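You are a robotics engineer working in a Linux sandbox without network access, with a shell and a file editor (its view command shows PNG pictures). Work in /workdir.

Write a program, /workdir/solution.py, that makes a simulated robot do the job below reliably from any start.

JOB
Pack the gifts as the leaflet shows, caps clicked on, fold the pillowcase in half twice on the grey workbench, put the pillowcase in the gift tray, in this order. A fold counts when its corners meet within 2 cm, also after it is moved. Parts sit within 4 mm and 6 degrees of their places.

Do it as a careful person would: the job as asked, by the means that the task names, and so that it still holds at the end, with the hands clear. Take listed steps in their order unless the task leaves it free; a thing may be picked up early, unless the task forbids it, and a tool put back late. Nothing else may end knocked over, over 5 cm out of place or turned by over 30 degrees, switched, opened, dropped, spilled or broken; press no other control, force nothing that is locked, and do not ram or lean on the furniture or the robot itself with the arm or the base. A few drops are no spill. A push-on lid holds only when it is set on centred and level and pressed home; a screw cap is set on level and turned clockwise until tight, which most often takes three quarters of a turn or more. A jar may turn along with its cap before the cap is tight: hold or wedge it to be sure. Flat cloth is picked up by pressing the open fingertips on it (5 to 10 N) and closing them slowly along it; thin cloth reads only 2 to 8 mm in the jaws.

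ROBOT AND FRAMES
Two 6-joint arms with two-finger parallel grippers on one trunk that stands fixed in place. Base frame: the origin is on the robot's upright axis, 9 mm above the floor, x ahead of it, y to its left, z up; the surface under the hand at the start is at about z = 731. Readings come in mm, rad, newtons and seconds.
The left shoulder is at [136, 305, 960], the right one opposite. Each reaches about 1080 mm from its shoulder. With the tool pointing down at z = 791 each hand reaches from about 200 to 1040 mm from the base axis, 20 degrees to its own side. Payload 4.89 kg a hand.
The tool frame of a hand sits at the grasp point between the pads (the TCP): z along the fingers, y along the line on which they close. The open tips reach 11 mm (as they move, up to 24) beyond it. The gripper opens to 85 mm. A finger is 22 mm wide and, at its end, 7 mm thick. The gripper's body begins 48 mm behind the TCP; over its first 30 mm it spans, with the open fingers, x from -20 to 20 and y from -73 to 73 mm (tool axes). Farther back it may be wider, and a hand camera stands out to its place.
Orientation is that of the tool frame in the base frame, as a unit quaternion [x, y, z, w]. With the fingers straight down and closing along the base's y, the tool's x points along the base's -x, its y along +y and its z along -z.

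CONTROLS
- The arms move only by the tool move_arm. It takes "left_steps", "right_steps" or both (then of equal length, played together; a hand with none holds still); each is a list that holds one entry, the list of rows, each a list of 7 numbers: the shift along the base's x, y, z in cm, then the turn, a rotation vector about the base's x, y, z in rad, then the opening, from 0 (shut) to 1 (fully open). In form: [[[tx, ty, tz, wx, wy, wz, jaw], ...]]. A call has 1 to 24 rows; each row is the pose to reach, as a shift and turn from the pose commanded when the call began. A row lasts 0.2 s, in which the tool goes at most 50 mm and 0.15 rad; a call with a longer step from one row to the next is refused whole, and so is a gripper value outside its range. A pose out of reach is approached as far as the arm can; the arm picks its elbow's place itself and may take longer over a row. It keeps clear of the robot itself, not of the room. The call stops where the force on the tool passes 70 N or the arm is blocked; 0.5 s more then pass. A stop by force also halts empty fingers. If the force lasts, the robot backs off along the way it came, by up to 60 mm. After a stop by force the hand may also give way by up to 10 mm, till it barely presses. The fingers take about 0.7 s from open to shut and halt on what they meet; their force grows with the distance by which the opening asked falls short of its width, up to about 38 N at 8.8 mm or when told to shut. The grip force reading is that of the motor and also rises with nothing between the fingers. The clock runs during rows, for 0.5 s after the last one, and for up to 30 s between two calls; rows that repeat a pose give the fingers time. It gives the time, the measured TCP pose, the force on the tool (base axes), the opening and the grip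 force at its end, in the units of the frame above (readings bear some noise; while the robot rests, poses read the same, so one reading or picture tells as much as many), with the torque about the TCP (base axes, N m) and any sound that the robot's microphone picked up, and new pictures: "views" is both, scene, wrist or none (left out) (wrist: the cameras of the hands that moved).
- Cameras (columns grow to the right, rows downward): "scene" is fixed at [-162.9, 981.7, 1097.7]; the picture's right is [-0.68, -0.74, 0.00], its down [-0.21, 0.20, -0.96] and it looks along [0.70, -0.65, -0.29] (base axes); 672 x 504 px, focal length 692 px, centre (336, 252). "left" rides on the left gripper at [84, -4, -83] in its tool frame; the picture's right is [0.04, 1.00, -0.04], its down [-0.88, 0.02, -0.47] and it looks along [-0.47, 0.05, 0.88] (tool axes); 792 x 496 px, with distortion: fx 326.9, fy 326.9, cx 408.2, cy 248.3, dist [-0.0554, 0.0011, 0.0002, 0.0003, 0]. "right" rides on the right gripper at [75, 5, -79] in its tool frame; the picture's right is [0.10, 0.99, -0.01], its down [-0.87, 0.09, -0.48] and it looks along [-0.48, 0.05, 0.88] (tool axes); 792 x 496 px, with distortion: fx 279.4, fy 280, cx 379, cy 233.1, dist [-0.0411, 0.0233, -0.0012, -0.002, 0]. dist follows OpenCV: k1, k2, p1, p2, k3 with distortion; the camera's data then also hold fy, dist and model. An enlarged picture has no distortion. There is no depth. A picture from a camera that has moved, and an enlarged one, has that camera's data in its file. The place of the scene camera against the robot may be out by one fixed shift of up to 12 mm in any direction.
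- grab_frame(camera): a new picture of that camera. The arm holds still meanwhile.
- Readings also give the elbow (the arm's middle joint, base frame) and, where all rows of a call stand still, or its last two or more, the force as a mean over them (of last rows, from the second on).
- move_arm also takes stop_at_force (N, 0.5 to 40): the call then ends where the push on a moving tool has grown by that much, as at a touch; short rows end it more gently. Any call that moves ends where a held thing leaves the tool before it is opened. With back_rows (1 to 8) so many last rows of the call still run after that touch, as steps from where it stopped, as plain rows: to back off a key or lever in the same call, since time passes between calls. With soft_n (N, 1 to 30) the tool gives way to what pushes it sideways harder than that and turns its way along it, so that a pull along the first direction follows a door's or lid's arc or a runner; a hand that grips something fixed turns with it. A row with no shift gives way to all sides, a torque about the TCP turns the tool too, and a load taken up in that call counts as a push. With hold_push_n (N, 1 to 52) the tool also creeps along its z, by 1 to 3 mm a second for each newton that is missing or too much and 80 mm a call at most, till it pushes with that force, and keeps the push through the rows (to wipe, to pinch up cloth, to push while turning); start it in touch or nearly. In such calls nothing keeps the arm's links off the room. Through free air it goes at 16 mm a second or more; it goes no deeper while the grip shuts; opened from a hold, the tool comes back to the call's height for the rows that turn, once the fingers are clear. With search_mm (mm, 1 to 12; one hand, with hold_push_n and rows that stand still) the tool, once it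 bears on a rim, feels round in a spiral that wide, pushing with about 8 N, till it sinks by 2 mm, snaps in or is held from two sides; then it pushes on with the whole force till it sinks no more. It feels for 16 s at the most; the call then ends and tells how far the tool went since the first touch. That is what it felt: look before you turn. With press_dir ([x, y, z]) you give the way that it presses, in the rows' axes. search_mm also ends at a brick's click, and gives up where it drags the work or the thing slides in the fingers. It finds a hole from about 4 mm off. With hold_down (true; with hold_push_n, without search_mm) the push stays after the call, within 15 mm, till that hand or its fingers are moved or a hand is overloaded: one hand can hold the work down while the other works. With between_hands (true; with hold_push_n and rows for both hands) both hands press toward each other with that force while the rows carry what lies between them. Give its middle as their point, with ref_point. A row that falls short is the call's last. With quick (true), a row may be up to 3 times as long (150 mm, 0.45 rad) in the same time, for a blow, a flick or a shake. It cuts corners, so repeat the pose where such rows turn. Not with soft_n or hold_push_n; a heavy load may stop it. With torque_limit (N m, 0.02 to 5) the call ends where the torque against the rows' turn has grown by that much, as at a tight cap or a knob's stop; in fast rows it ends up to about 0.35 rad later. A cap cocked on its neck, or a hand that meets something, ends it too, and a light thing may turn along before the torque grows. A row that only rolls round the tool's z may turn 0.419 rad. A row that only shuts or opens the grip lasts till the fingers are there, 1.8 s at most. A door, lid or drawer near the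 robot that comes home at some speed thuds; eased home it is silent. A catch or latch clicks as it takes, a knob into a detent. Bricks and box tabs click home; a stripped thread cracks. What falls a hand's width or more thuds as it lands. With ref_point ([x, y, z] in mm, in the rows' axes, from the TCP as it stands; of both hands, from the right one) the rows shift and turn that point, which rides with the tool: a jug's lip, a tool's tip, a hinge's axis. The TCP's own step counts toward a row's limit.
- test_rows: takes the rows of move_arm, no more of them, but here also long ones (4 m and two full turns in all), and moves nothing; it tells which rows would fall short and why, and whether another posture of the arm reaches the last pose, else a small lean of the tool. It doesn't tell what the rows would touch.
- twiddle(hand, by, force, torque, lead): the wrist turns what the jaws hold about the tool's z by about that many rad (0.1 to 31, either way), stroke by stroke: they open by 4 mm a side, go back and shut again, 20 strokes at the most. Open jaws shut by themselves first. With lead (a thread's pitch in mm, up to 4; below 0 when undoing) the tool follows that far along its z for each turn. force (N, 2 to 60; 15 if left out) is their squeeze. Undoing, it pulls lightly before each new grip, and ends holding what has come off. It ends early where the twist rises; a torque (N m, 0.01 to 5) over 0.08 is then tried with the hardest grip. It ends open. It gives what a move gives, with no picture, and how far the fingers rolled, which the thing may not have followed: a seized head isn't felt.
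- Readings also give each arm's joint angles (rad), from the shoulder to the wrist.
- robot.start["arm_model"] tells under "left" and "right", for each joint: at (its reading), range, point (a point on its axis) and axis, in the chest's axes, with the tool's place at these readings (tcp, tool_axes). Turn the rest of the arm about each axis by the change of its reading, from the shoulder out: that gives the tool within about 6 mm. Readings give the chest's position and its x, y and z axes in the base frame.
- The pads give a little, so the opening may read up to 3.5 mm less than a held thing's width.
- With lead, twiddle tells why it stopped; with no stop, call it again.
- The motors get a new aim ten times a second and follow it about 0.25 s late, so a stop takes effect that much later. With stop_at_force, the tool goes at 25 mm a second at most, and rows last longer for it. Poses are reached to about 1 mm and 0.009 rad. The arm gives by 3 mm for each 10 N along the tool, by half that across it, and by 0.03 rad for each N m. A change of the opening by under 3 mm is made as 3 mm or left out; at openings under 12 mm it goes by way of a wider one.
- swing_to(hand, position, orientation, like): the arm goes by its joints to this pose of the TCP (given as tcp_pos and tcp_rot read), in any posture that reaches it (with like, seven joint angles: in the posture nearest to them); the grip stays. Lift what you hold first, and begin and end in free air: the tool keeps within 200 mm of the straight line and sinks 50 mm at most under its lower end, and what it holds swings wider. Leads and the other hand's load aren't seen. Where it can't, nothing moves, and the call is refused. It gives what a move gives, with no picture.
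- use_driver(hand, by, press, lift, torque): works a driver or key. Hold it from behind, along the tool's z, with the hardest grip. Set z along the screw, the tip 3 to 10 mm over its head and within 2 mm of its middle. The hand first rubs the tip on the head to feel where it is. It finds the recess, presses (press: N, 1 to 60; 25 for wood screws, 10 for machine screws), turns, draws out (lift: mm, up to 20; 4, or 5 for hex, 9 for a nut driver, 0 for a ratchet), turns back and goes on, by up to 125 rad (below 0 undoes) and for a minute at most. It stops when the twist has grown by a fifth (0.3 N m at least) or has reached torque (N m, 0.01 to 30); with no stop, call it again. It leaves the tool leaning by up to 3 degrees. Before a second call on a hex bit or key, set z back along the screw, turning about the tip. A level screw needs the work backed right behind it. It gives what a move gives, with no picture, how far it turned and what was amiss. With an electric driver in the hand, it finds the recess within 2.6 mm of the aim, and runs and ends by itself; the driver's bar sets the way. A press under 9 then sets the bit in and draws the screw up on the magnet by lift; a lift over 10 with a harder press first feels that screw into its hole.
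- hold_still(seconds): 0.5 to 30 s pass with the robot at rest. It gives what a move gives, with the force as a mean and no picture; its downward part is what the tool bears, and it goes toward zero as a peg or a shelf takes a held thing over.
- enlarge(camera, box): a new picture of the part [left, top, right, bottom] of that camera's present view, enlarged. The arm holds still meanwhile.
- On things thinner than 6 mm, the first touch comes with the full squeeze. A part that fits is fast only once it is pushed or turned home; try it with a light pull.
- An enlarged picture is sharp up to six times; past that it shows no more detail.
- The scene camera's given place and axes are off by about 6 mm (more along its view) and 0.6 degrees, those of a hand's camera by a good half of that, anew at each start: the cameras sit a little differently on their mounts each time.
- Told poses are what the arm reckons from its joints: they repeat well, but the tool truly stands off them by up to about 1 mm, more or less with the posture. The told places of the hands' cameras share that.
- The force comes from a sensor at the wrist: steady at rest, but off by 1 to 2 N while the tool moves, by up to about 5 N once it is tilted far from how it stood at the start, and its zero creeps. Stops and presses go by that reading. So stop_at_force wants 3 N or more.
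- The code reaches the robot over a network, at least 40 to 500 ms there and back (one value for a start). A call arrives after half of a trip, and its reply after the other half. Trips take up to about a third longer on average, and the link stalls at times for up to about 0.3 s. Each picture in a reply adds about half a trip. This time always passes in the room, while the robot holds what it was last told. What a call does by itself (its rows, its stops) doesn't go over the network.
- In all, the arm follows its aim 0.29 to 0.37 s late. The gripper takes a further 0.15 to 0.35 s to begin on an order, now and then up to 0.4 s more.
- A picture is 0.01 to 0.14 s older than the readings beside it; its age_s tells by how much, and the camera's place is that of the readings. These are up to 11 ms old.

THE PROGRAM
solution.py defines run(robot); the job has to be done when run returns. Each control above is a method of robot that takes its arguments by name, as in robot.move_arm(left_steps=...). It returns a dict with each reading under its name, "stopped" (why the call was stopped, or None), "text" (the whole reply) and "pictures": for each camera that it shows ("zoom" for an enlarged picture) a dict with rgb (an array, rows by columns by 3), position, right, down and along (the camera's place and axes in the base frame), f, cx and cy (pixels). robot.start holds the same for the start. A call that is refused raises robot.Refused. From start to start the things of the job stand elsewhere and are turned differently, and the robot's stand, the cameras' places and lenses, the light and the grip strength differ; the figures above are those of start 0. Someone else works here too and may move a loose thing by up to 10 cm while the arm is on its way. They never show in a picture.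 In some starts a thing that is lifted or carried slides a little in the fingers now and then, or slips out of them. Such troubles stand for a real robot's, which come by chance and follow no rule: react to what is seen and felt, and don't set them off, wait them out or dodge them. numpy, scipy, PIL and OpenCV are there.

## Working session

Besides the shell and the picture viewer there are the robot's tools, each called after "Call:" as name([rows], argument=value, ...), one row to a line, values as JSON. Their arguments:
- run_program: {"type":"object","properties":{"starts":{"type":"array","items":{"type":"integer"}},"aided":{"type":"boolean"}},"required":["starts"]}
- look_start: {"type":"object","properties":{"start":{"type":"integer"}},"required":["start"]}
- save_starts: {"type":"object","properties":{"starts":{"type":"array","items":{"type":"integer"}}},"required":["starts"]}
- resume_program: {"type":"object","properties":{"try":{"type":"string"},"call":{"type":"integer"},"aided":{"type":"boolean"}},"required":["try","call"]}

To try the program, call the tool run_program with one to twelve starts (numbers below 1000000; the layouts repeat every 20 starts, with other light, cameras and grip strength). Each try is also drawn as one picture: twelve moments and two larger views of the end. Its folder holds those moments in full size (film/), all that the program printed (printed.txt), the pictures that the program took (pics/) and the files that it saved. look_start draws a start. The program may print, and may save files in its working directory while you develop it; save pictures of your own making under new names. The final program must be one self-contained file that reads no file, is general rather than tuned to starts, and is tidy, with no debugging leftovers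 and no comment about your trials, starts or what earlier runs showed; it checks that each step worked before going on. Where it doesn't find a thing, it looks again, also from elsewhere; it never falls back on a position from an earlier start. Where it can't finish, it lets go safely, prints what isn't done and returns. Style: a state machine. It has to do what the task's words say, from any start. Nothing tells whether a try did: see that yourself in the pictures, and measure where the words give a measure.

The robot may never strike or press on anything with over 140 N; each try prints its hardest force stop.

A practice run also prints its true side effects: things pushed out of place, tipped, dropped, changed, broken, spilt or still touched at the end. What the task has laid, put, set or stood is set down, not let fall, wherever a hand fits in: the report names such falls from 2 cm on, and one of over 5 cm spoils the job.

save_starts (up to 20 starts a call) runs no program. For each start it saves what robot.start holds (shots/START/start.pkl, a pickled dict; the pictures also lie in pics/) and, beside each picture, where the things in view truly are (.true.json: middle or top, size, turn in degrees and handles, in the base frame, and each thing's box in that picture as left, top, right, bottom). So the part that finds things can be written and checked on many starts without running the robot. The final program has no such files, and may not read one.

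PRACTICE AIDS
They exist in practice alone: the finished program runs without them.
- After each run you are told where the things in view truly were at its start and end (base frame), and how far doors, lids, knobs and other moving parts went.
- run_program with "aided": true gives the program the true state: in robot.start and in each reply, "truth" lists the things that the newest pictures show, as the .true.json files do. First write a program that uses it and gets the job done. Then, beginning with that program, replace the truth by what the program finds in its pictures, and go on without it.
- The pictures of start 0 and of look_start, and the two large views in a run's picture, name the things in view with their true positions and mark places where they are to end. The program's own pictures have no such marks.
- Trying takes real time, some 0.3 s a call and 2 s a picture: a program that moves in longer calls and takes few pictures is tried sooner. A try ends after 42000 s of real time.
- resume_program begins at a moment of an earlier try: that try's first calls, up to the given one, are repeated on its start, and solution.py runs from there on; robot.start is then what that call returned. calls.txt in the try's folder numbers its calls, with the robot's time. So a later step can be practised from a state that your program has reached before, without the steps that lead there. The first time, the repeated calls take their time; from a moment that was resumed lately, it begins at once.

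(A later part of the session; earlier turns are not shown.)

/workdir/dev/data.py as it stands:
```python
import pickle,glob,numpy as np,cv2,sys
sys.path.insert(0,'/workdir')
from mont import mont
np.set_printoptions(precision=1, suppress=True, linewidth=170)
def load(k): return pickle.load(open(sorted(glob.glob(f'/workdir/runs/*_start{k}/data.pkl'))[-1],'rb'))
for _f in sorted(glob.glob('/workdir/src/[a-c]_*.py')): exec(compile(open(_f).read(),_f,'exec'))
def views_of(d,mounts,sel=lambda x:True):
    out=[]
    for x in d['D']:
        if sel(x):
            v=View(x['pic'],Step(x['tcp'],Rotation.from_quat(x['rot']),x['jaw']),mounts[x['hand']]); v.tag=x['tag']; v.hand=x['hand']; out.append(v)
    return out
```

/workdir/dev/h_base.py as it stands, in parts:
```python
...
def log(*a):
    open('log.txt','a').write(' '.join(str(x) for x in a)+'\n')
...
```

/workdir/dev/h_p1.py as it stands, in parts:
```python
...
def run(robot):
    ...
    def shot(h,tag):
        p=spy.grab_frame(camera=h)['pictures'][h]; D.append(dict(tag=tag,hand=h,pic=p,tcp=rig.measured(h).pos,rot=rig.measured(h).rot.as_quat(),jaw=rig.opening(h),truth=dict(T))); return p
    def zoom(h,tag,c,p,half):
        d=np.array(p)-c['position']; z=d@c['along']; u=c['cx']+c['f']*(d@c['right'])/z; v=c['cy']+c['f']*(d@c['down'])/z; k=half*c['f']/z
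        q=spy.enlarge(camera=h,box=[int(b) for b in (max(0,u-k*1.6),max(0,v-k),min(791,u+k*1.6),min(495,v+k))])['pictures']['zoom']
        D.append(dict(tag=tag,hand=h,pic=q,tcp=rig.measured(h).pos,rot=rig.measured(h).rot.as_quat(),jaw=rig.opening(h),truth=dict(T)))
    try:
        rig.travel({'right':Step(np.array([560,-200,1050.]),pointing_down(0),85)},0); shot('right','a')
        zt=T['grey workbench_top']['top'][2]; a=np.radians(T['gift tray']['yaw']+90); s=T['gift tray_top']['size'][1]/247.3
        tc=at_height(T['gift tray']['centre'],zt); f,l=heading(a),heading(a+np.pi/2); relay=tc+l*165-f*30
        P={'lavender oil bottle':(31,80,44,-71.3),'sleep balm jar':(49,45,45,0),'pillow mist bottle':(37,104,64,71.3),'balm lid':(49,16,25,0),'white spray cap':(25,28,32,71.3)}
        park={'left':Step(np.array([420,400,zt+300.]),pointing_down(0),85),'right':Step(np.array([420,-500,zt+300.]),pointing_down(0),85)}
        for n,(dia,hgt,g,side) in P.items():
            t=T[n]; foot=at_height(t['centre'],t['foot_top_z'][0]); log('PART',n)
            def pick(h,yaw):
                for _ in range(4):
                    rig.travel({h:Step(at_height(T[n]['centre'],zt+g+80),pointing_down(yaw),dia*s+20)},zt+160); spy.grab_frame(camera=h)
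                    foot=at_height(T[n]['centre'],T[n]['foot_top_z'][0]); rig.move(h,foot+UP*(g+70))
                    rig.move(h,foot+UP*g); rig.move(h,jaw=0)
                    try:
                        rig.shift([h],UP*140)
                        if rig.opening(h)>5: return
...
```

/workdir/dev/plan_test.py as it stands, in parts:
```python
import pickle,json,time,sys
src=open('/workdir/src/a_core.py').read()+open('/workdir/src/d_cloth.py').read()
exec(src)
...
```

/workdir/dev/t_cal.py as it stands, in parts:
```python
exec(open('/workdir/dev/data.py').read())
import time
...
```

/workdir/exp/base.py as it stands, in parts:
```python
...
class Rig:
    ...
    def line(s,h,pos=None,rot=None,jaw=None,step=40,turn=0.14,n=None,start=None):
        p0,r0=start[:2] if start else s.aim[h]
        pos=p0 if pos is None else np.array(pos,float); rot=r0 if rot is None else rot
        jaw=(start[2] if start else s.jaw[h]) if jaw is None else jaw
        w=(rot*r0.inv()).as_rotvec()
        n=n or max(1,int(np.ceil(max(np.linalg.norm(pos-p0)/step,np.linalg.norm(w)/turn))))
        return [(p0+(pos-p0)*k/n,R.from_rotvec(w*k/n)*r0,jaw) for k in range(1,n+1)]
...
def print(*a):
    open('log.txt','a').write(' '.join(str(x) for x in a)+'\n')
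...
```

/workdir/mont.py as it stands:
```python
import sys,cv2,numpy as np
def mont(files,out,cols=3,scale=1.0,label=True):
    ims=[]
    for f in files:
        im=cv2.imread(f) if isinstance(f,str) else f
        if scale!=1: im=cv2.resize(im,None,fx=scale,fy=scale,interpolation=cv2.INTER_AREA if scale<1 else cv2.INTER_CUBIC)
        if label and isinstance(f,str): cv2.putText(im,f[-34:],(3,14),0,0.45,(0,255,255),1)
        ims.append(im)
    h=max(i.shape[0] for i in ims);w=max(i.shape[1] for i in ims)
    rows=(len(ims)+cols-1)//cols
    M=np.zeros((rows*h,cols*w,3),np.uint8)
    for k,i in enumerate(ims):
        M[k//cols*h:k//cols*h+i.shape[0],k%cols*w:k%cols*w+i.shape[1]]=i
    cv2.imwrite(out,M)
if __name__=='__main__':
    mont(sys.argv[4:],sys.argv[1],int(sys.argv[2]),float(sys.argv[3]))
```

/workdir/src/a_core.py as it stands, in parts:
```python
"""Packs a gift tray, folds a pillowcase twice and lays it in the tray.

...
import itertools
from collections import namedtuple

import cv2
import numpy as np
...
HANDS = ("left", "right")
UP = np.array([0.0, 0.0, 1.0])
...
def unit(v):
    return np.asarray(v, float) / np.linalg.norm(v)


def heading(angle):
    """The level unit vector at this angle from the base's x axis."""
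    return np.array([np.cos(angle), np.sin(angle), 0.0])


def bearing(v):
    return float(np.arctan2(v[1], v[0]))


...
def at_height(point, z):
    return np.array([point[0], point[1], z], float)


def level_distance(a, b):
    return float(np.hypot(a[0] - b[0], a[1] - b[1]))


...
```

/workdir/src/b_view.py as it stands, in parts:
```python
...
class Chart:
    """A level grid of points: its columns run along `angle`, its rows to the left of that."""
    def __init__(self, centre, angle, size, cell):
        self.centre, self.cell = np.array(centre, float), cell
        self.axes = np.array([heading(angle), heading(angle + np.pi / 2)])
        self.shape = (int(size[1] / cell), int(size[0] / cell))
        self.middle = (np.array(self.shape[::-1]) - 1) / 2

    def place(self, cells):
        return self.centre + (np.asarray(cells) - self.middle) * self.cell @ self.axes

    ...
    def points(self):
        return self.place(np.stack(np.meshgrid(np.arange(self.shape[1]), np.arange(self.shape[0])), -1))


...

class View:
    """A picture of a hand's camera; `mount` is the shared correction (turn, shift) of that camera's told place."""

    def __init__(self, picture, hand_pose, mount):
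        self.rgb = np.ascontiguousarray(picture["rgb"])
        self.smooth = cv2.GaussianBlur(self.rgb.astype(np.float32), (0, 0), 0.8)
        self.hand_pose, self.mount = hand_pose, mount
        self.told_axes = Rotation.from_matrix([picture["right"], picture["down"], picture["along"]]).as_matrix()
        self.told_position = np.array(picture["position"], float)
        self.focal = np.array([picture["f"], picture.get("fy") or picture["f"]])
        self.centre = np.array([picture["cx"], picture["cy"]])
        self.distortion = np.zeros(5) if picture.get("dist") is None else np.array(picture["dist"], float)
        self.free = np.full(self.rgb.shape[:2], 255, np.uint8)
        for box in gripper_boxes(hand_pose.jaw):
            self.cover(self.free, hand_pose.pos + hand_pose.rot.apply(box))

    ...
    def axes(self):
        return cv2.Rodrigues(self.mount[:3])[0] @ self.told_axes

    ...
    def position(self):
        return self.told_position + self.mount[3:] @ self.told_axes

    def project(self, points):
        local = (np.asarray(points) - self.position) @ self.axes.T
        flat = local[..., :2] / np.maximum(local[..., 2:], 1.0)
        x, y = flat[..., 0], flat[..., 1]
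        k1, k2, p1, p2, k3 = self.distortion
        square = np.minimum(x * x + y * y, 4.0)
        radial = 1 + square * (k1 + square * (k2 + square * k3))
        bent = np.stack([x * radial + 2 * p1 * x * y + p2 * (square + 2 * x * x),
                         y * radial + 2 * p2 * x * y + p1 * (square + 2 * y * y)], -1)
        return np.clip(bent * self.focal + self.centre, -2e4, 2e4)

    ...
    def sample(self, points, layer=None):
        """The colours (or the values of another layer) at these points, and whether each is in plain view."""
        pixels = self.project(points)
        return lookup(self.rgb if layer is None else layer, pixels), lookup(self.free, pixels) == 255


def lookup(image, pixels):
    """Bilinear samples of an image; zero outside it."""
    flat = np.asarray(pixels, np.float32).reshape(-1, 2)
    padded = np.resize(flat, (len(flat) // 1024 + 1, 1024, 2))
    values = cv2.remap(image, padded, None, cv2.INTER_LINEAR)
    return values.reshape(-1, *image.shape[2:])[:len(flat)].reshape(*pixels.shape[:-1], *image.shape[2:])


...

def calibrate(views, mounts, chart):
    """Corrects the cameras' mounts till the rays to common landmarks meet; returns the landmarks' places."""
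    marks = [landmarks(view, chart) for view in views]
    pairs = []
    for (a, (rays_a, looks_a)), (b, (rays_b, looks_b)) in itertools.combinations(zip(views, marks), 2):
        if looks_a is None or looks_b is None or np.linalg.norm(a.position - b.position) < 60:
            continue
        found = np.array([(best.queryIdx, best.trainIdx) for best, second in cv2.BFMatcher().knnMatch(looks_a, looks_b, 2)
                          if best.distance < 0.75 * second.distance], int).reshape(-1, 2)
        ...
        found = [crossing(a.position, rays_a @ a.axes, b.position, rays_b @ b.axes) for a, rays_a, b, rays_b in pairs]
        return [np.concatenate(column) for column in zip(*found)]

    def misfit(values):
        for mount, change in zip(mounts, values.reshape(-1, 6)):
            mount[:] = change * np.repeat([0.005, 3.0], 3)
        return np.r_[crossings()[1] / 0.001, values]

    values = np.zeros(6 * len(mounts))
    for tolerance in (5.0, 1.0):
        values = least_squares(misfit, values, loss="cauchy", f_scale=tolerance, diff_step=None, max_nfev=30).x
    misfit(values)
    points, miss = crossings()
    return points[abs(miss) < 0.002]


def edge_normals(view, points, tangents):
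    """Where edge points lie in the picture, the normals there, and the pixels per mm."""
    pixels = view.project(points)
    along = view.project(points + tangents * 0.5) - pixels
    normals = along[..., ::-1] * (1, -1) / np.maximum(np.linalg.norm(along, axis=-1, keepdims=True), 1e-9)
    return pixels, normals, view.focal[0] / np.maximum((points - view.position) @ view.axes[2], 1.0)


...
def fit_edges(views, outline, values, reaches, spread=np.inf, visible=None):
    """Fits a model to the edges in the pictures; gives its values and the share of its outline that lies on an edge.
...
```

View /workdir/v/a.jpg

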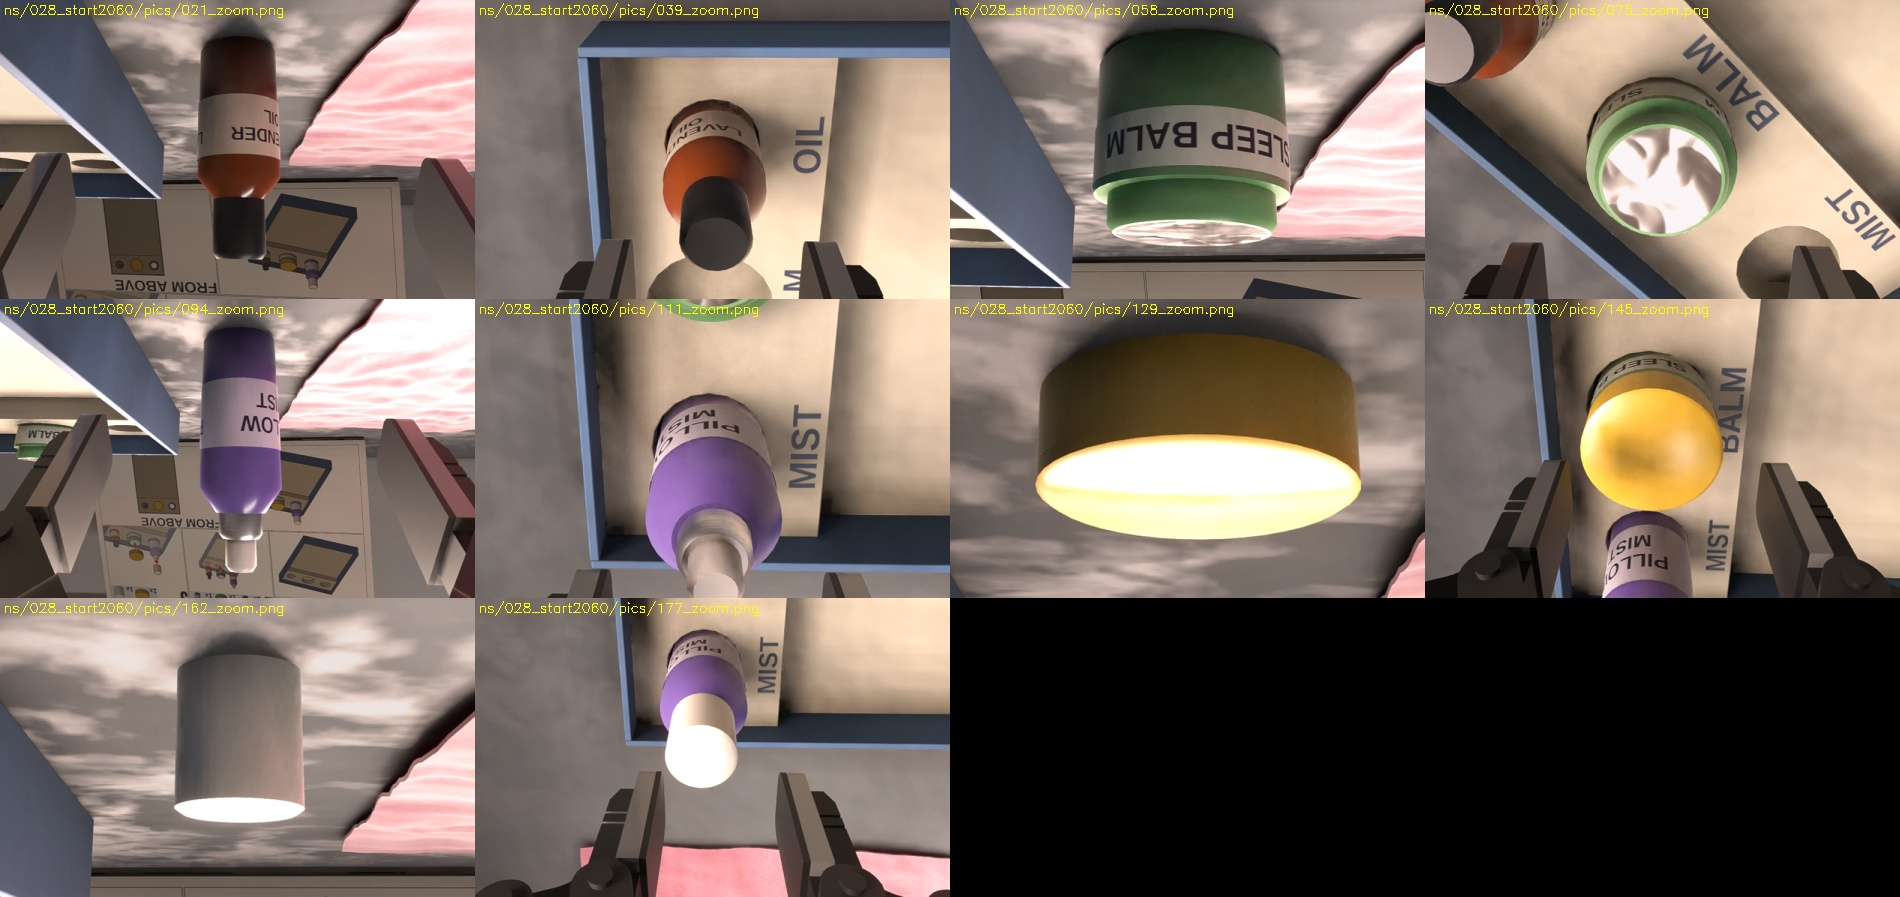

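```bash
cd /workdir && tail -6 runs/028_start2000/log.txt | cut -c1-220; python3 - <<'E'
exec(open('/workdir/dev/data.py').read())
d=pickle.load(open('/workdir/runs/028_start2000/parts.pkl','rb')); m=pickle.load(open('/workdir/exp/mount2000.pkl','rb'))
X=[x for x in d['D'] if x['tag'].startswith('side ')]; V=views_of(d,m,lambda x:x['tag'].startswith('side ')); ims=[]
for x,v in zip(X,V):
    t=x['truth'][x['tag'][5:]]; foot=at_height(t['centre'],t['foot_top_z'][0]); s=heading(bearing(foot-v.position)+np.pi/2)
    u,w=np.meshgrid(np.arange(-30,30,1/6),np.arange(112,-8,-1/6))
    im=v.sample(foot+u[...,None]*s+w[...,None]*UP)[0][...,::-1].copy(); im=(255*(im/255)**0.6).astype(np.uint8)
    for z in range(0,111,5):
        for r in range(-25,26,5): cv2.circle(im,(int((r+30)*6),int((112-z)*6)),1+(z%10==0 and r%10==0),(0,0,255),-1)
        if z%10==0: cv2.putText(im,str(z),(0,int((112-z)*6)+4),0,0.4,(0,255,255),1)
    ims.append(im)
ims.append(cv2.resize(cv2.imread(sorted(glob.glob('/workdir/runs/028_start2000/film/*'))[-1])[0:180,110:290],(360,360)))
mont(ims,'/workdir/v/a.jpg',6,0.9)
E
```

```text
margin 295.1480774247128
  [137] t=245.3 real=220  r:[612.7, -31.9, 774.6] F[-1.5, 3.3, 4.7] T[-0.32, -0.03, -0.12] o85.6 g0.6  
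TR relay [ 0.   0.2 14. ] 0
  [140] t=250.3 real=224  r:[681.3, -16.4, 815.0] F[0.2, 0.4, 0.3] T[-0.04, 0.04, 0.02] o45.1 g0.0  
  [142] t=251.4 real=226  r:[681.8, -16.5, 805.1] F[-0.1, -0.2, 0.6] T[0.02, -0.03, 0.03] o45.1 g0.1  
  [143] t=252.6 real=226  r:[682.0, -16.3, 752.2] F[-1.0, -0.1, 3.2] T[0.05, 0.15, 0.02] o45.6 g0.9 row 2 (right hand): the force on the tool passed its limit at 73 N (the reading {'stops so far': '1, the hardest at 73 N
```

View /workdir/v/a.jpg

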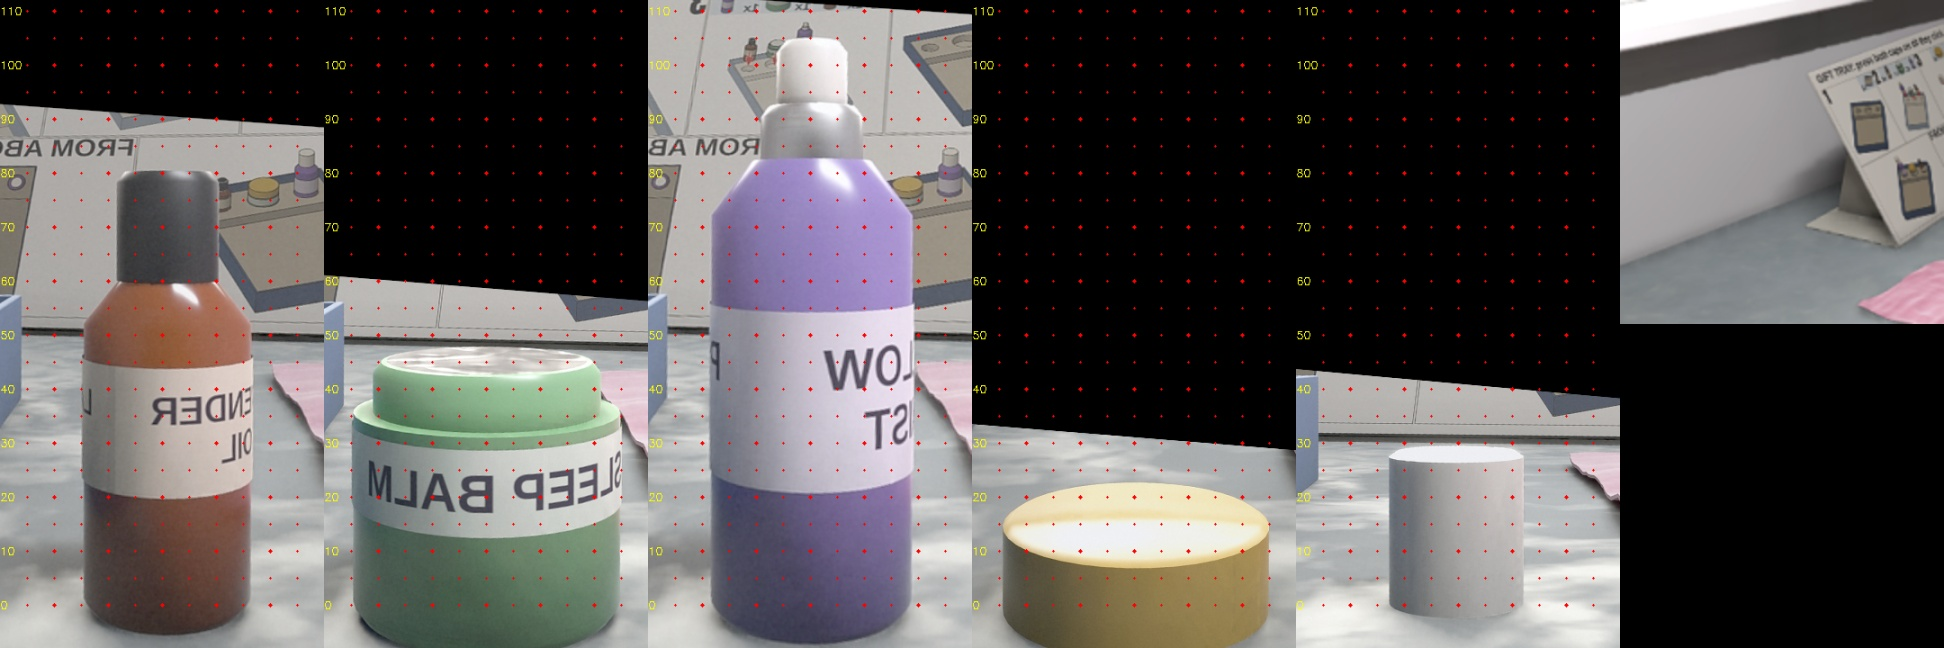

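```bash
cd /workdir && grep -E "\[(11[89]|12[0-9]|13[0-7])\]" runs/028_start2000/log.txt | cut -c1-260 | grep "r:"; grep -n -A3 -E "^(135|136|137)" runs/028_start2000/calls.txt | cut -c1-300 | head; grep -E "\[(1[4-9]|2[0-9])\]" runs/028_start2000/log.txt | cut -c1-200 | grep "r:"
```

```text
  [119] t=209.8 real=186 {'stop_at_force': 5} r:[875.5, -138.7, 795.6] F[-0.3, 0.1, 0.9] T[0.0, -0.05, 0.01] o48.8 g26.5 row 9 (right hand): the force on the tool changed by as much as was asked; the  
  [120] t=212.1 real=190 {'hold_push_n': 48} r:[876.2, -138.3, 788.8] F[-6.6, -1.9, 47.8] T[-0.19, 0.85, 0.02] o48.8 g26.2  
  [121] t=214.2 real=192  r:[877.4, -138.4, 789.6] F[0.2, 0.1, 0.3] T[-0.01, 0.03, 0.01] o57.6 g0.2  
  [122] t=215.4 real=193  r:[875.0, -139.1, 831.2] F[0.1, 0.3, -0.1] T[-0.03, 0.02, 0.0] o57.6 g0.1  
  [125] t=220.2 real=197  r:[417.3, -499.7, 1002.4] F[0.2, 0.0, 0.0] T[-0.01, 0.01, 0.02] o85.2 g0.1  
  [137] t=245.3 real=220  r:[612.7, -31.9, 774.6] F[-1.5, 3.3, 4.7] T[-0.32, -0.03, -0.12] o85.6 g0.6  
135:135 237.7 s move_arm
136:136 241.4 s move_arm
137:137 245.3 s move_arm
138-138 245.4 s grab_frame
139-139 245.6 s enlarge
140-140 250.3 s move_arm
  [15] t=29.3 real=24  r:[616.0, -32.8, 800.6] F[-0.9, 0.9, 0.3] T[-0.08, -0.03, -0.06] o85.2 g0.1  
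  [18] t=34.1 real=28  r:[684.7, -15.4, 855.1] F[-0.6, -0.4, 0.6] T[0.08, -0.07, 0.0] o51.1 g0.1  
  [20] t=35.2 real=29  r:[684.8, -15.6, 845.0] F[-0.1, -0.3, 0.5] T[0.03, -0.01, 0.02] o51.1 g0.0  
  [21] t=36.3 real=30  r:[684.5, -15.3, 774.6] F[-0.7, 0.4, 0.8] T[-0.07, -0.11, 0.03] o51.1 g0.1  
  [22] t=38.2 real=31  r:[684.4, -15.4, 774.7] F[-0.1, 0.2, 0.8] T[-0.03, -0.02, 0.01] o29.5 g27.2  
  [23] t=39.6 real=33  r:[684.4, -15.6, 913.0] F[-0.2, -0.3, -0.5] T[0.03, -0.01, 0.0] o0.0 g21.9 row 4 (right hand): the held thing left the tool; the commanded pose is now the 
  [24] t=41.5 real=34  r:[685.2, -16.1, 855.5] F[0.3, -0.3, 0.1] T[0.06, 0.02, 0.03] o50.9 g0.1  
  [26] t=42.6 real=35  r:[684.8, -15.5, 844.9] F[-0.2, -0.2, 0.3] T[0.02, -0.04, 0.01] o50.9 g0.0  
  [27] t=43.7 real=36  r:[684.7, -15.9, 774.7] F[-0.3, 0.1, 0.2] T[-0.03, -0.06, 0.02] o50.9 g0.1  
  [28] t=45.8 real=38  r:[684.8, -16.0, 774.8] F[-0.5, 0.0, 0.5] T[-0.02, -0.05, 0.02] o29.5 g26.6  
  [29] t=47.3 real=39  r:[684.5, -16.4, 914.7] F[0.1, 0.1, -1.0] T[-0.03, 0.0, 0.01] o29.5 g26.5  
```

```bash
cd /workdir && python3 - <<'E'
s=open('/workdir/src/b_view.py').read()
s=s.replace('''class View:
    """A picture of a hand's camera; `mount` is the shared correction (turn, shift) of that camera's told place."""

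    def __init__(self, picture, hand_pose, mount):''','''class Camera:
    """What is learnt about a hand's camera: the error (turn, shift) of its told place, and its colour cast."""

    def __init__(self):
        self.mount = np.zeros(6)
        self.cast = np.zeros(3, np.float32)


class View:
    """A picture of a hand's camera."""

    def __init__(self, picture, hand_pose, camera):''').replace("self.hand_pose, self.mount = hand_pose, mount","self.hand_pose, self.camera = hand_pose, camera").replace("(self.mount[:3])","(self.camera.mount[:3])").replace("+ self.mount[3:]","+ self.camera.mount[3:]")
s=s.replace('''    def project(self, points):''','''    @cached_property
    def logs(self):
        """The logarithms of red, green and blue, balanced so that the workbench is grey."""
        return np.moveaxis(np.log(self.smooth + 12) - self.camera.cast, -1, 0)

    @cached_property
    def edge_field(self):
        """For each pixel the doubled angle of its edge's normal, as a vector that is long where the edge is clear."""
        x, y = (cv2.Sobel(self.smooth, cv2.CV_32F, k, 1 - k, scale=1 / 8) for k in (1, 0))
        xx, yy, xy = (x * x).sum(-1), (y * y).sum(-1), (x * y).sum(-1)
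        return cv2.GaussianBlur(np.stack([xx - yy, 2 * xy], -1) / (xx + yy + 25)[..., None], (0, 0), 0.8)

    def project(self, points):''')
s=s.replace("def calibrate(views, mounts, chart):","def calibrate(views, cameras, chart):").replace('''        for mount, change in zip(mounts, values.reshape(-1, 6)):
            mount[:] = change''','''        for camera, change in zip(cameras, values.reshape(-1, 6)):
            camera.mount = change''').replace("6 * len(mounts)","6 * len(cameras)").replace(" diff_step=None,","")
s=s.replace('''def edge_normals(''','''def balance(views, camera, chart):
    """Takes the commonest colour on the chart for the grey of the workbench."""
    colours = []
    for view in views:
        colour, seen = view.sample(chart.points(), view.smooth)
        colours.append(colour[seen & (colour.max(-1) < 235) & (colour.min(-1) > 50)])
    tints = np.log(np.concatenate(colours) + 12)
    tints -= tints[:, 1:2]
    cast = np.zeros(3)
    for width in (0.2, 0.12, 0.07, 0.05, 0.05):
        cast = np.average(tints, 0, np.exp(-((tints - cast) ** 2).sum(1) / width ** 2) + 1e-9)
    camera.cast = cast.astype(np.float32)


def edge_normals(''')
open('/workdir/src/b_view.py','w').write(s)
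s=open('/workdir/src/a_core.py').read()
s=s.replace("from collections import namedtuple\n","from collections import namedtuple\nfrom functools import cached_property\n")
open('/workdir/src/a_core.py','w').write(s)
open('/workdir/dev/data.py','a').write('''
def setup(k):
    d=load(k); cams={h:Camera() for h in HANDS}
    for h,m in pickle.load(open(f'/workdir/exp/mount{k}.pkl','rb')).items(): cams[h].mount=m
    V=views_of(d,cams)
    for h in HANDS: balance([v for v in V if v.hand==h and v.tag=='survey'],cams[h],Chart((720,0,740),0,(440,1000),8))
    return d['truth'],V,d['truth']['grey workbench_top']['top'][2]
''')
exec(open('/workdir/dev/data.py').read())
import collections
S=collections.defaultdict(list)
for k in range(2000,2020):
    T,V,zt=setup(k)
    for v in V:
        if v.tag not in('survey','near'): continue
        L=np.ascontiguousarray(np.moveaxis(v.logs,0,-1))
        def add(n,P):
            c,ok=v.sample(np.array(P),L)
            if ok.all(): c=np.median(c,0); S[n].append((c[0]-c[1],c[2]-c[1],c[1]))
        for n,r,h in (('pillow mist bottle',15,77),('lavender oil bottle',13,56),('sleep balm jar',22.5,35),('balm lid',20,16),('white spray cap',6,28)):
            t=T[n]; s=T['gift tray_top']['size'][1]/247.3
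            if t['tilt']<3: f=at_height(t['centre'],t['foot_top_z'][0]); b=bearing(v.position-f); add(n,[f+(heading(b+d)*r+UP*h)*s for d in np.linspace(-1,1,7)])
        g=Chart((0,0,0),0,(90,90),15).points().reshape(-1,3); a=np.radians(T['gift tray_top']['yaw']+90); o=np.array(T['gift tray_top']['top'])
        add('board',g+T['small gift board']['centre']); add('cloth',g*2+T['pillowcase']['centre']); add('floor',g+o); add('bench',g*.4+o+heading(a+np.pi/2)*165)
        sd=np.sign((v.position-o)@heading(a+np.pi/2)); add('wall',[o+UP*20-sd*heading(a+np.pi/2)*107*s+heading(a)*x for x in range(-80,81,20)])
im=np.full((640,800,3),255,np.uint8); col={'pillow mist bottle':(200,0,130),'lavender oil bottle':(0,50,120),'sleep balm jar':(0,180,0),'balm lid':(0,210,230),'white spray cap':(0,0,0),'board':(60,130,255),'cloth':(200,130,255),'floor':(150,200,200),'bench':(130,130,130),'wall':(255,100,0)}
px=lambda a,b:(int(280+a*500),int(280-b*400))
for x in np.arange(-1,1.1,0.2): cv2.line(im,px(x,-2),px(x,2),(220,)*3,1+(abs(x)<.01)); cv2.line(im,px(-2,x),px(2,x),(220,)*3,1+(abs(x)<.01))
for n,P in S.items():
    for a,b,_ in P: cv2.circle(im,px(a,b),2,col[n],-1)
cv2.imwrite('/workdir/v/a.png',im)
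E
```

```text
(no output)
```

View /workdir/v/a.png

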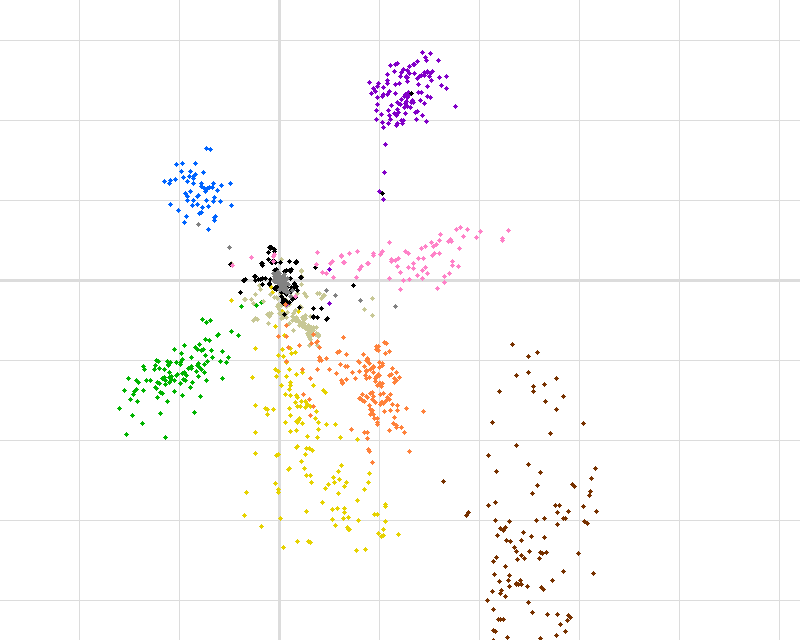

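```bash
cd /workdir && cat > src/c_find.py <<'E'


# ---------------------------------------------------------------- finding the tray and the gifts

def ramp(values, low, high):
    return np.clip((values - low) / (high - low), 0, 1)


def blue(r, g, b):
    return ramp(np.minimum(b - g, 1.5 * (g - r)), 0.04, 0.14)


def purple(r, g, b):
    return ramp(np.minimum(b - 0.3 * g - 0.7 * r, 2 * (r - g)), 0.1, 0.22)


def green(r, g, b):
    return ramp(np.minimum(g - r, g - b), 0.04, 0.14)


def brown(r, g, b):
    return ramp(np.minimum(r - g - 0.15, g - b + 0.05), 0.13, 0.26)


def yellow(r, g, b):
    return ramp(np.minimum(g - b - 1.6 * (r - g), g - b + 2 * (r - g)), 0.05, 0.25)


def white(r, g, b):
    return ramp(b - ndimage.uniform_filter(b, 75), 0.0, 0.3) * ramp(np.hypot(r - g, b - g), 0.25, 0.12)


# A profile lists (radius, height) from the foot up, for a set of scale 1; `bright` is where the colour shows best.
Kind = namedtuple("Kind", "name profile colour bright")
OIL = Kind("lavender oil bottle", ((15.5, 0), (15.5, 23), (15.5, 46), (15.5, 53), (9.5, 60), (9.5, 80)), brown, 53)
JAR = Kind("sleep balm jar", ((24.5, 0), (24.5, 19), (24.5, 34), (21, 35), (21, 45)), green, 36)
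MIST = Kind("pillow mist bottle", ((18.5, 0), (18.5, 25), (18.5, 56), (18.5, 72), (9.5, 83), (9.3, 92), (6.5, 93), (6.5, 104)),
            purple, 68)
LID = Kind("balm lid", ((24.5, 0), (24.5, 15)), yellow, 13)
CAP = Kind("white spray cap", ((12.5, 0), (12.5, 28)), white, 27)
GIFTS, CAPS = (OIL, JAR, MIST), (LID, CAP)

TRAY_LENGTH, TRAY_WIDTH, TRAY_HEIGHT, TRAY_WALL = 335.0, 223.0, 40.0, 4.4
INSERT_FRONT, INSERT_TOP, HOLE_ROW, HOLE_PITCH, HOLE_PLAY = 85.0, 24.0, 126.0, 71.3, 0.9
BOARD = 8.0


def mosaic(views, chart, colour):
    """The mean over the pictures of how much each point of a chart has this colour."""
    samples = [view.sample(chart.points(), colour(*view.logs)) for view in views]
    return (sum(value * seen for value, seen in samples) / (sum(seen for _, seen in samples) + 0.5)).astype(np.float32)


def ring(centre, radius, first, second, count):
    """Points and tangents of a circle in the plane of two unit vectors."""
    angles = (np.arange(count)[:, None] + 0.5) * 2 * np.pi / count
    return centre + radius * (np.cos(angles) * first + np.sin(angles) * second), np.cos(angles) * second - np.sin(angles) * first


def stretch(start, end, count):
    """Points and tangents of a straight edge."""
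    return start + (np.arange(count)[:, None] + 0.5) / count * (end - start), np.tile(unit(end - start), (count, 1))


def joined(edges):
    return tuple(np.concatenate(column) for column in zip(*edges))


class Tray(namedtuple("Tray", "centre angle scale")):
    """The gift tray; its centre is at the level of the workbench, and its holes lie towards `angle`."""

    def point(self, along, left, up):
        return self.centre + self.scale * (heading(self.angle) * along + heading(self.angle + np.pi / 2) * left + UP * up)

    def corners(self, up=TRAY_HEIGHT):
        return np.array([self.point(a * TRAY_LENGTH / 2, b * TRAY_WIDTH / 2, up) for a, b in ((1, 1), (-1, 1), (-1, -1), (1, -1))])

    def rim(self, count=16):
        corners = self.corners()
        return joined(stretch(corners[k - 1], corners[k], count) for k in range(4))

    def outline(self, eye):
        """The rim, and the feet of the inner walls that face the eye."""
        near, side = TRAY_WALL - TRAY_LENGTH / 2, TRAY_WIDTH / 2 - TRAY_WALL
        feet = [[self.point(a, b, TRAY_WALL) for a, b in ((60, side), (near, side), (near, -side), (60, -side))],
                [self.point(a, b, INSERT_TOP) for a, b in ((INSERT_FRONT, -side), (-near, -side), (-near, side), (INSERT_FRONT, side))]]
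        return joined([self.rim()] + [stretch(start, end, 10) for line in feet for start, end in zip(line, line[1:])])

    def shows(self, eye, points):
        """Which points are not hidden behind a wall."""
        through = points + (eye - points) * (self.corners()[0, 2] - points[:, 2:]) / (eye[2] - points[:, 2:])
        inside = abs((through - self.centre) @ np.array([heading(self.angle), heading(self.angle + np.pi / 2)]).T) / self.scale
        on_rim = points[:, 2] > self.corners()[0, 2] - 1
        return on_rim | (inside < (TRAY_LENGTH / 2 - TRAY_WALL - 3, TRAY_WIDTH / 2 - TRAY_WALL - 3)).all(1)


def spot_tray(views, chart):
    """The place on the chart that looks most like a blue frame of the tray's size."""
    blueness = mosaic(views, chart, blue)
    around = Chart((0, 0, 0), bearing(chart.axes[0]), (97 * chart.cell,) * 2, chart.cell).points()
    best = (-np.inf, None)
    for angle in np.radians(np.arange(-90, 90, 4)):
        outside = np.maximum(abs(around @ heading(angle)) - TRAY_LENGTH / 2, abs(around @ heading(angle + np.pi / 2)) - TRAY_WIDTH / 2)
        frame, floor = np.exp(-((outside + 3) / 12) ** 2), outside < -40
        match = cv2.filter2D(blueness, -1, frame / frame.sum() - floor / floor.sum(), borderType=cv2.BORDER_CONSTANT)
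        if match.max() > best[0]:
            best = (match.max(), Tray(chart.place(cv2.minMaxLoc(match)[3]) - UP * 30, angle, 1.0))
    return best[1] if best[0] > 0.08 else None


def fit_tray(views, guess, parts=()):
    """The tray fitted to its edges, and how well they bear it out."""
    def tray(values):
        return Tray(guess.centre + values[:3], guess.angle + values[3] / 150, guess.scale + values[4] / 150)

    values, support = fit_edges(views, lambda v, eye: tray(v).outline(eye), np.zeros(5), (16, 12, 8, 5, 3, 2, 2), 10.0,
                                lambda v, eye, points: tray(v).shows(eye, points) & in_sight(eye, points, parts))
    return tray(values), support


def fit_hole(views, tray, slot, kind, parts=()):
    """The mouth of a hole of the tray (slot -1, 0 or 1), and how well it suits this gift."""
    radius = kind.profile[0][0] * tray.scale + HOLE_PLAY
    return fit_edges(views, lambda v, eye: ring(v, radius, heading(0), heading(np.pi / 2), 40),
                     tray.point(HOLE_ROW, slot * HOLE_PITCH, INSERT_TOP), (3, 2, 1.5), (3.0, 3.0, 1.0),
                     lambda v, eye, points: in_sight(eye, points, parts))


class Part(namedtuple("Part", "kind scale middle axis")):
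    """A gift or a cap, with the middle of its axis and the direction from its foot to its top."""

    @property
    def profile(self):
        return np.array(self.kind.profile) * self.scale

    @property
    def radius(self):
        return self.kind.profile[0][0] * self.scale

    @property
    def height(self):
        return self.kind.profile[-1][1] * self.scale

    @property
    def tilt(self):
        return np.arccos(np.clip(self.axis[2], -1, 1))

    @property
    def lowest(self):
        return min(self.at(height)[2] - radius * np.sin(self.tilt) for radius, height in self.profile)

    @property
    def highest(self):
        return max(self.at(height)[2] + radius * np.sin(self.tilt) for radius, height in self.profile)

    def at(self, height):
        return self.middle + self.axis * (height - self.height / 2)

    def resting(self, point, axis=UP):
        """The same part with its middle over this point and its lowest edge at that level."""
        part = self._replace(middle=np.array(point, float), axis=axis)
        return part._replace(middle=part.middle + UP * (point[2] - part.lowest))

    def outline(self, eye):
        toward = eye - self.middle
        toward -= self.axis * (toward @ self.axis)
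        first = unit(toward)
        second = np.cross(self.axis, first)
        edges = [ring(self.at(height), radius, first, second, 8 + int(radius / self.scale)) for radius, height in self.profile]
        for (radius, low), (next_radius, high) in zip(self.profile, self.profile[1:]):
            if abs(radius - next_radius) < 1:
                facing = min(radius / np.linalg.norm(toward), 1.0)
                for side in (-1, 1):
                    out = radius * (facing * first + side * np.sqrt(1 - facing ** 2) * second)
                    edges.append(stretch(self.at(low) + out, self.at(high) + out, 1 + int((high - low) / 5)))
        return joined(edges)

    def hides(self, eye, points):
        rays = eye - points
        rays /= np.linalg.norm(rays, axis=1, keepdims=True)
        nearest = np.maximum(((self.middle - points) * rays).sum(1) - self.height / 2 - self.radius, 0)
        steps = nearest[:, None] + np.linspace(1, np.sqrt(self.height + 2 * self.radius), 18) ** 2
        along = points[:, None] + steps[..., None] * rays[:, None] - self.at(0)
        heights = along @ self.axis
        radii = np.interp(heights, self.profile[:, 1], self.profile[:, 0], left=0, right=0) - 0.2
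        return (np.sqrt(np.maximum((along ** 2).sum(-1) - heights ** 2, 0)) < radii).any(1)


def in_sight(eye, points, parts):
    return ~np.any([part.hides(eye, points) for part in parts], axis=0)


def fit_part(views, guess, others, reaches=(4, 3, 2, 1.5), spread=(10, 10, 10, 10, 10)):
    """A part fitted to its edges, and how well they bear it out; `spread` limits three shifts and two leans."""
    across = unit(np.cross(guess.axis, (0.6, 0.8, 0.0) if abs(guess.axis[2]) > 0.7 else UP))
    leans = np.array([across, np.cross(guess.axis, across)]) / 25

    def part(values):
        return guess._replace(middle=guess.middle + values[:3], axis=unit(guess.axis + values[3:] @ leans))

    values, support = fit_edges(views, lambda v, eye: part(v).outline(eye), np.zeros(5), reaches, np.array(spread),
                                lambda v, eye, points: in_sight(eye, points, [part(v), *others]))
    return part(values), support


def slide_part(views, guess, others, shifts):
    """Tries a part at all these shifts; gives how well the best one lies on edges, and the part there."""
    total, count = 0.0, 20
    for view in views:
        points, tangents = guess.outline(view.position)
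        used = in_sight(view.position, points, [guess, *others]) & view.sample(points)[1]
        pixels, normals, _ = edge_normals(view, points[used], tangents[used])
        doubled = np.stack([normals[:, 0] ** 2 - normals[:, 1] ** 2, 2 * normals[:, 0] * normals[:, 1]], -1)
        moves = view.project(guess.middle + shifts) - view.project(guess.middle)
        total = total + (lookup(view.edge_field, pixels + moves[:, None]) * doubled).sum((1, 2))
        count += used.sum()
    return np.max(total) / count, guess._replace(middle=guess.middle + shifts[np.argmax(total)])


def colour_share(views, part):
    """How much of its own colour a part shows, from 0 to 1."""
    shares = []
    for view in views:
        points, _ = ring(part.at(part.kind.bright * part.scale), 0.8 * part.radius, *view.axes[:2], 16)
        values, seen = view.sample(points, part.kind.colour(*view.logs))
        if seen.all():
            shares.append(np.quantile(values, 0.7))
    return sum(shares) / (len(shares) + 0.3)


def spot_part(views, part, chart, others):
    """Searches a chart at the level of the workbench for a part, standing or lying; gives it and a score."""
    shifts = Chart((0, 0, 0), 0, (26, 26), 2).points().reshape(-1, 3)
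    shifts = np.r_[shifts, shifts + UP * BOARD / 2, shifts + UP * BOARD]
    bright = part.kind.bright * part.scale
    trials = []
    for axes in ([UP], [-UP], [heading(angle) for angle in np.arange(20) * np.pi / 10]):
        level = Chart(part.resting(chart.centre, axes[0]).at(bright) + UP * BOARD / 2, 0, (1, 1), 1).centre[2]
        raised = chart.raised(level - chart.centre[2])
        colour = mosaic(views, raised, part.kind.colour)
        size = 0.6 * part.radius / chart.cell
        blobs = cv2.GaussianBlur(colour, (0, 0), size) - cv2.GaussianBlur(colour, (0, 0), 2.5 * size)
        peaks = np.argwhere((blobs == ndimage.maximum_filter(blobs, 9)) & (blobs > 0.25 * blobs.max()))
        spots = raised.place(peaks[np.argsort(-blobs[tuple(peaks.T)]), ::-1])
        spots = [spot for spot in spots if all(level_distance(spot, other.middle) > other.radius + 5 for other in others)]
        for spot, axis in itertools.product(spots[:4], axes):
            guess = part._replace(axis=axis, middle=spot - UP * BOARD / 2 + axis * (part.height / 2 - bright))
            trials.append(slide_part(views, guess, others, shifts))
    fits = [fit_part(views, guess, others) for _, guess in sorted(trials, key=lambda trial: -trial[0])[:6]]
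    return max([(found, support * (0.5 + 0.5 * colour_share(views, found))) for found, support in fits] + [(None, 0.0)],
               key=lambda fit: fit[1])
E
python3 - <<'E'
s=open('/workdir/src/b_view.py').read()
s=s.replace('''        self.centre, self.cell = np.array(centre, float), cell
''','''        self.centre, self.angle, self.size, self.cell = np.array(centre, float), angle, size, cell
''').replace('''    def place(self, cells):''','''    def raised(self, by):
        return Chart(self.centre + UP * by, self.angle, self.size, self.cell)

    def place(self, cells):''')
open('/workdir/src/b_view.py','w').write(s)
s=open('/workdir/src/c_find.py').read()
s=s.replace('''        level = Chart(part.resting(chart.centre, axes[0]).at(bright) + UP * BOARD / 2, 0, (1, 1), 1).centre[2]
        raised = chart.raised(level - chart.centre[2])
''','''        raised = chart.raised(part.resting((0, 0, BOARD / 2), axes[0]).at(bright)[2])
''').replace("bearing(chart.axes[0])","chart.angle")
open('/workdir/src/c_find.py','w').write(s)
E
cat > dev/t_tray.py <<'E'
exec(open('/workdir/dev/data.py').read())
import time
for k in map(int,sys.argv[1:]):
    T,V,zt=setup(k); t=time.time()
    g=spot_tray([v for v in V if v.tag=='survey'],Chart((620,0,zt+33),0,(900,1600),5))
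    N=[v for v in V if v.hand=='right' and v.tag in('near','tray')]
    tr,sup=fit_tray(N[-3:],g); c=at_height(T['gift tray']['centre'],zt); s=T['gift tray']['size'][1]/335
    H=[v for v in V if v.tag=='holes']; out=[]
    for slot,kind in zip((-1,0,1),GIFTS):
        r=[fit_hole(H,tr,slot,kk) for kk in GIFTS]; p=r[slot+1][0]-tr.point(HOLE_ROW,slot*HOLE_PITCH,INSERT_TOP)
        out+=[np.array([p@heading(tr.angle),p@heading(tr.angle+np.pi/2),p[2]]),''.join(str(int(x[1]*9.9)) for x in r)]
    print(k,np.round(g.centre-c)[:2],tr.centre-c,'%.1f %.3f sup %.2f'%(np.degrees(tr.angle)-90-T['gift tray']['yaw'],tr.scale-s,sup),*out,'ps %.3f'%(T['pillow mist bottle']['size'][2]/104-s))
E
python3 dev/t_tray.py $(seq 2000 2019)
```

```text
2000 [-0.  2.] [-1.   0.1  0.3] -0.4 -0.007 sup 0.69 [ 1.6 -0.3  0.5] 902 [1.6 0.  0.4] 495 [1.6 0.4 0.5] 339 ps 0.000
2001 [-4.  2.] [-1.6 -0.4 -0.6] -0.3 -0.006 sup 0.68 [ 2.4 -0.1  0.1] 912 [ 2.3  0.4 -0. ] 294 [2.2 0.9 0. ] 439 ps -0.005
2002 [4. 6.] [-1.6 -0.2  0.3] -0.1 -0.010 sup 0.61 [ 2.7  0.  -1.1] 912 [ 2.8  0.9 -1.1] 395 [ 2.9  1.8 -1. ] 539 ps 0.000
2003 [ 8. -0.] [ 3.8 -1.7  1.7] 0.2 -0.027 sup 0.70 [-1.1  0.5 -1.2] 703 [-1.1  2.1 -1.1] 072 [-1.1  3.7 -1.1] 327 ps 0.001
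2004 [-10.   0.] [-6.3  0.7  0.6] 0.3 0.006 sup 0.52 [ 4.7 -0.4 -2. ] 912 [ 4.9 -0.7 -1.8] 394 [ 5.4 -0.8 -2.1] 349 ps 0.002
2005 [16. -4.] [ 3.2 -2.3  1.2] 0.0 -0.023 sup 0.66 [-1.5  0.8 -0.5] 703 [-1.5  2.4 -0.4] 373 [-1.5  3.9 -0.4] 327 ps 0.003
2006 [8. 2.] [-1.9  1.2 -1. ] -0.2 -0.005 sup 0.71 [ 2.8 -0.1 -0.2] 812 [ 2.7  0.4 -0.6] 294 [ 2.6  1.  -0.4] 339 ps -0.002
2007 [-10.   4.] [-5.6 -1.   4.3] -0.3 -0.038 sup 0.56 [3.4 0.3 0.2] 111 [0.2 0.  0.1] 323 [-0.4 -0.9  0.1] 121 ps -0.001
2008 [-2.  2.] [-0.4  0.6 -1.2] 0.0 -0.001 sup 0.84 [ 0.2 -0.  -1. ] 902 [ 0.2  0.2 -1.1] 392 [ 0.1  0.5 -0.9] 409 ps 0.000
2009 [10.  0.] [ 0.5 -0.2  0.3] -0.3 -0.000 sup 0.84 [-0.  -0.1 -1. ] 913 [ 0.   0.2 -1.2] 392 [-0.   0.4 -1.1] 419 ps -0.008
2010 [-2.  2.] [-2.5  0.7  0.5] 0.4 -0.004 sup 0.71 [ 2.7 -0.4 -0.7] 922 [ 2.7  0.2 -0.9] 293 [ 2.6  0.8 -0.7] 439 ps -0.001
2011 [-8. -0.] [-1.6 -0.4 -1.7] -0.2 -0.005 sup 0.67 [ 1.5 -0.1  0.4] 902 [1.6 0.3 0.3] 395 [1.6 0.8 0.4] 339 ps -0.004
2012 [ 8. -0.] [-1.  -2.1  0.3] 0.2 -0.023 sup 0.72 [ 2.3  0.5 -1. ] 712 [ 2.3  2.  -0.8] 374 [ 2.4  3.4 -0.8] 437 ps -0.007
2013 [16.  4.] [4.6 0.7 2.9] -0.2 -0.042 sup 0.50 [-0.4 -1.7  0.4] 713 [-0.7  0.4  0.6] 362 [-0.6  2.4  0.5] 336 ps -0.004
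2014 [-6.  2.] [-2.3 -0.9 -0.4] -0.3 -0.003 sup 0.67 [ 1.5 -0.2  0.4] 902 [1.6 0.2 0.4] 496 [1.6 0.7 0.4] 339 ps -0.002
2015 [-10.   0.] [-4.5  3.6 -4.9] -0.1 0.037 sup 0.43 [ 1.5 -0.8  0.8] 802 [ 1.9 -2.5 -0.1] 373 [ 1.8 -4.3  0.5] 447 ps 0.001
2016 [-2. -0.] [-1.5 -0.7  0.2] 0.1 -0.008 sup 0.70 [ 2.9 -0.2 -1. ] 922 [ 2.8  0.3 -1.3] 495 [ 2.7  0.9 -1.1] 439 ps 0.000
2017 [-2.  2.] [-2.3  0.3 -0.6] 0.1 -0.007 sup 0.67 [ 2.9 -0.4 -1.1] 912 [ 2.8  0.2 -1.1] 393 [ 2.7  0.8 -0.9] 439 ps 0.002
2018 [18. -4.] [ 5.  -3.9  7.8] 0.1 -0.061 sup 0.55 [ 0.7  1.1 -1.6] 403 [-0.8  2.9 -0.6] 252 [-0.7  2.   0. ] 322 ps 0.003
2019 [-10.   2.] [-4.6 -0.2 -4.6] -0.0 0.013 sup 0.63 [3.3 0.5 0.9] 922 [3.5 0.2 0.4] 495 [ 3.5 -0.1  0.7] 439 ps 0.002
```

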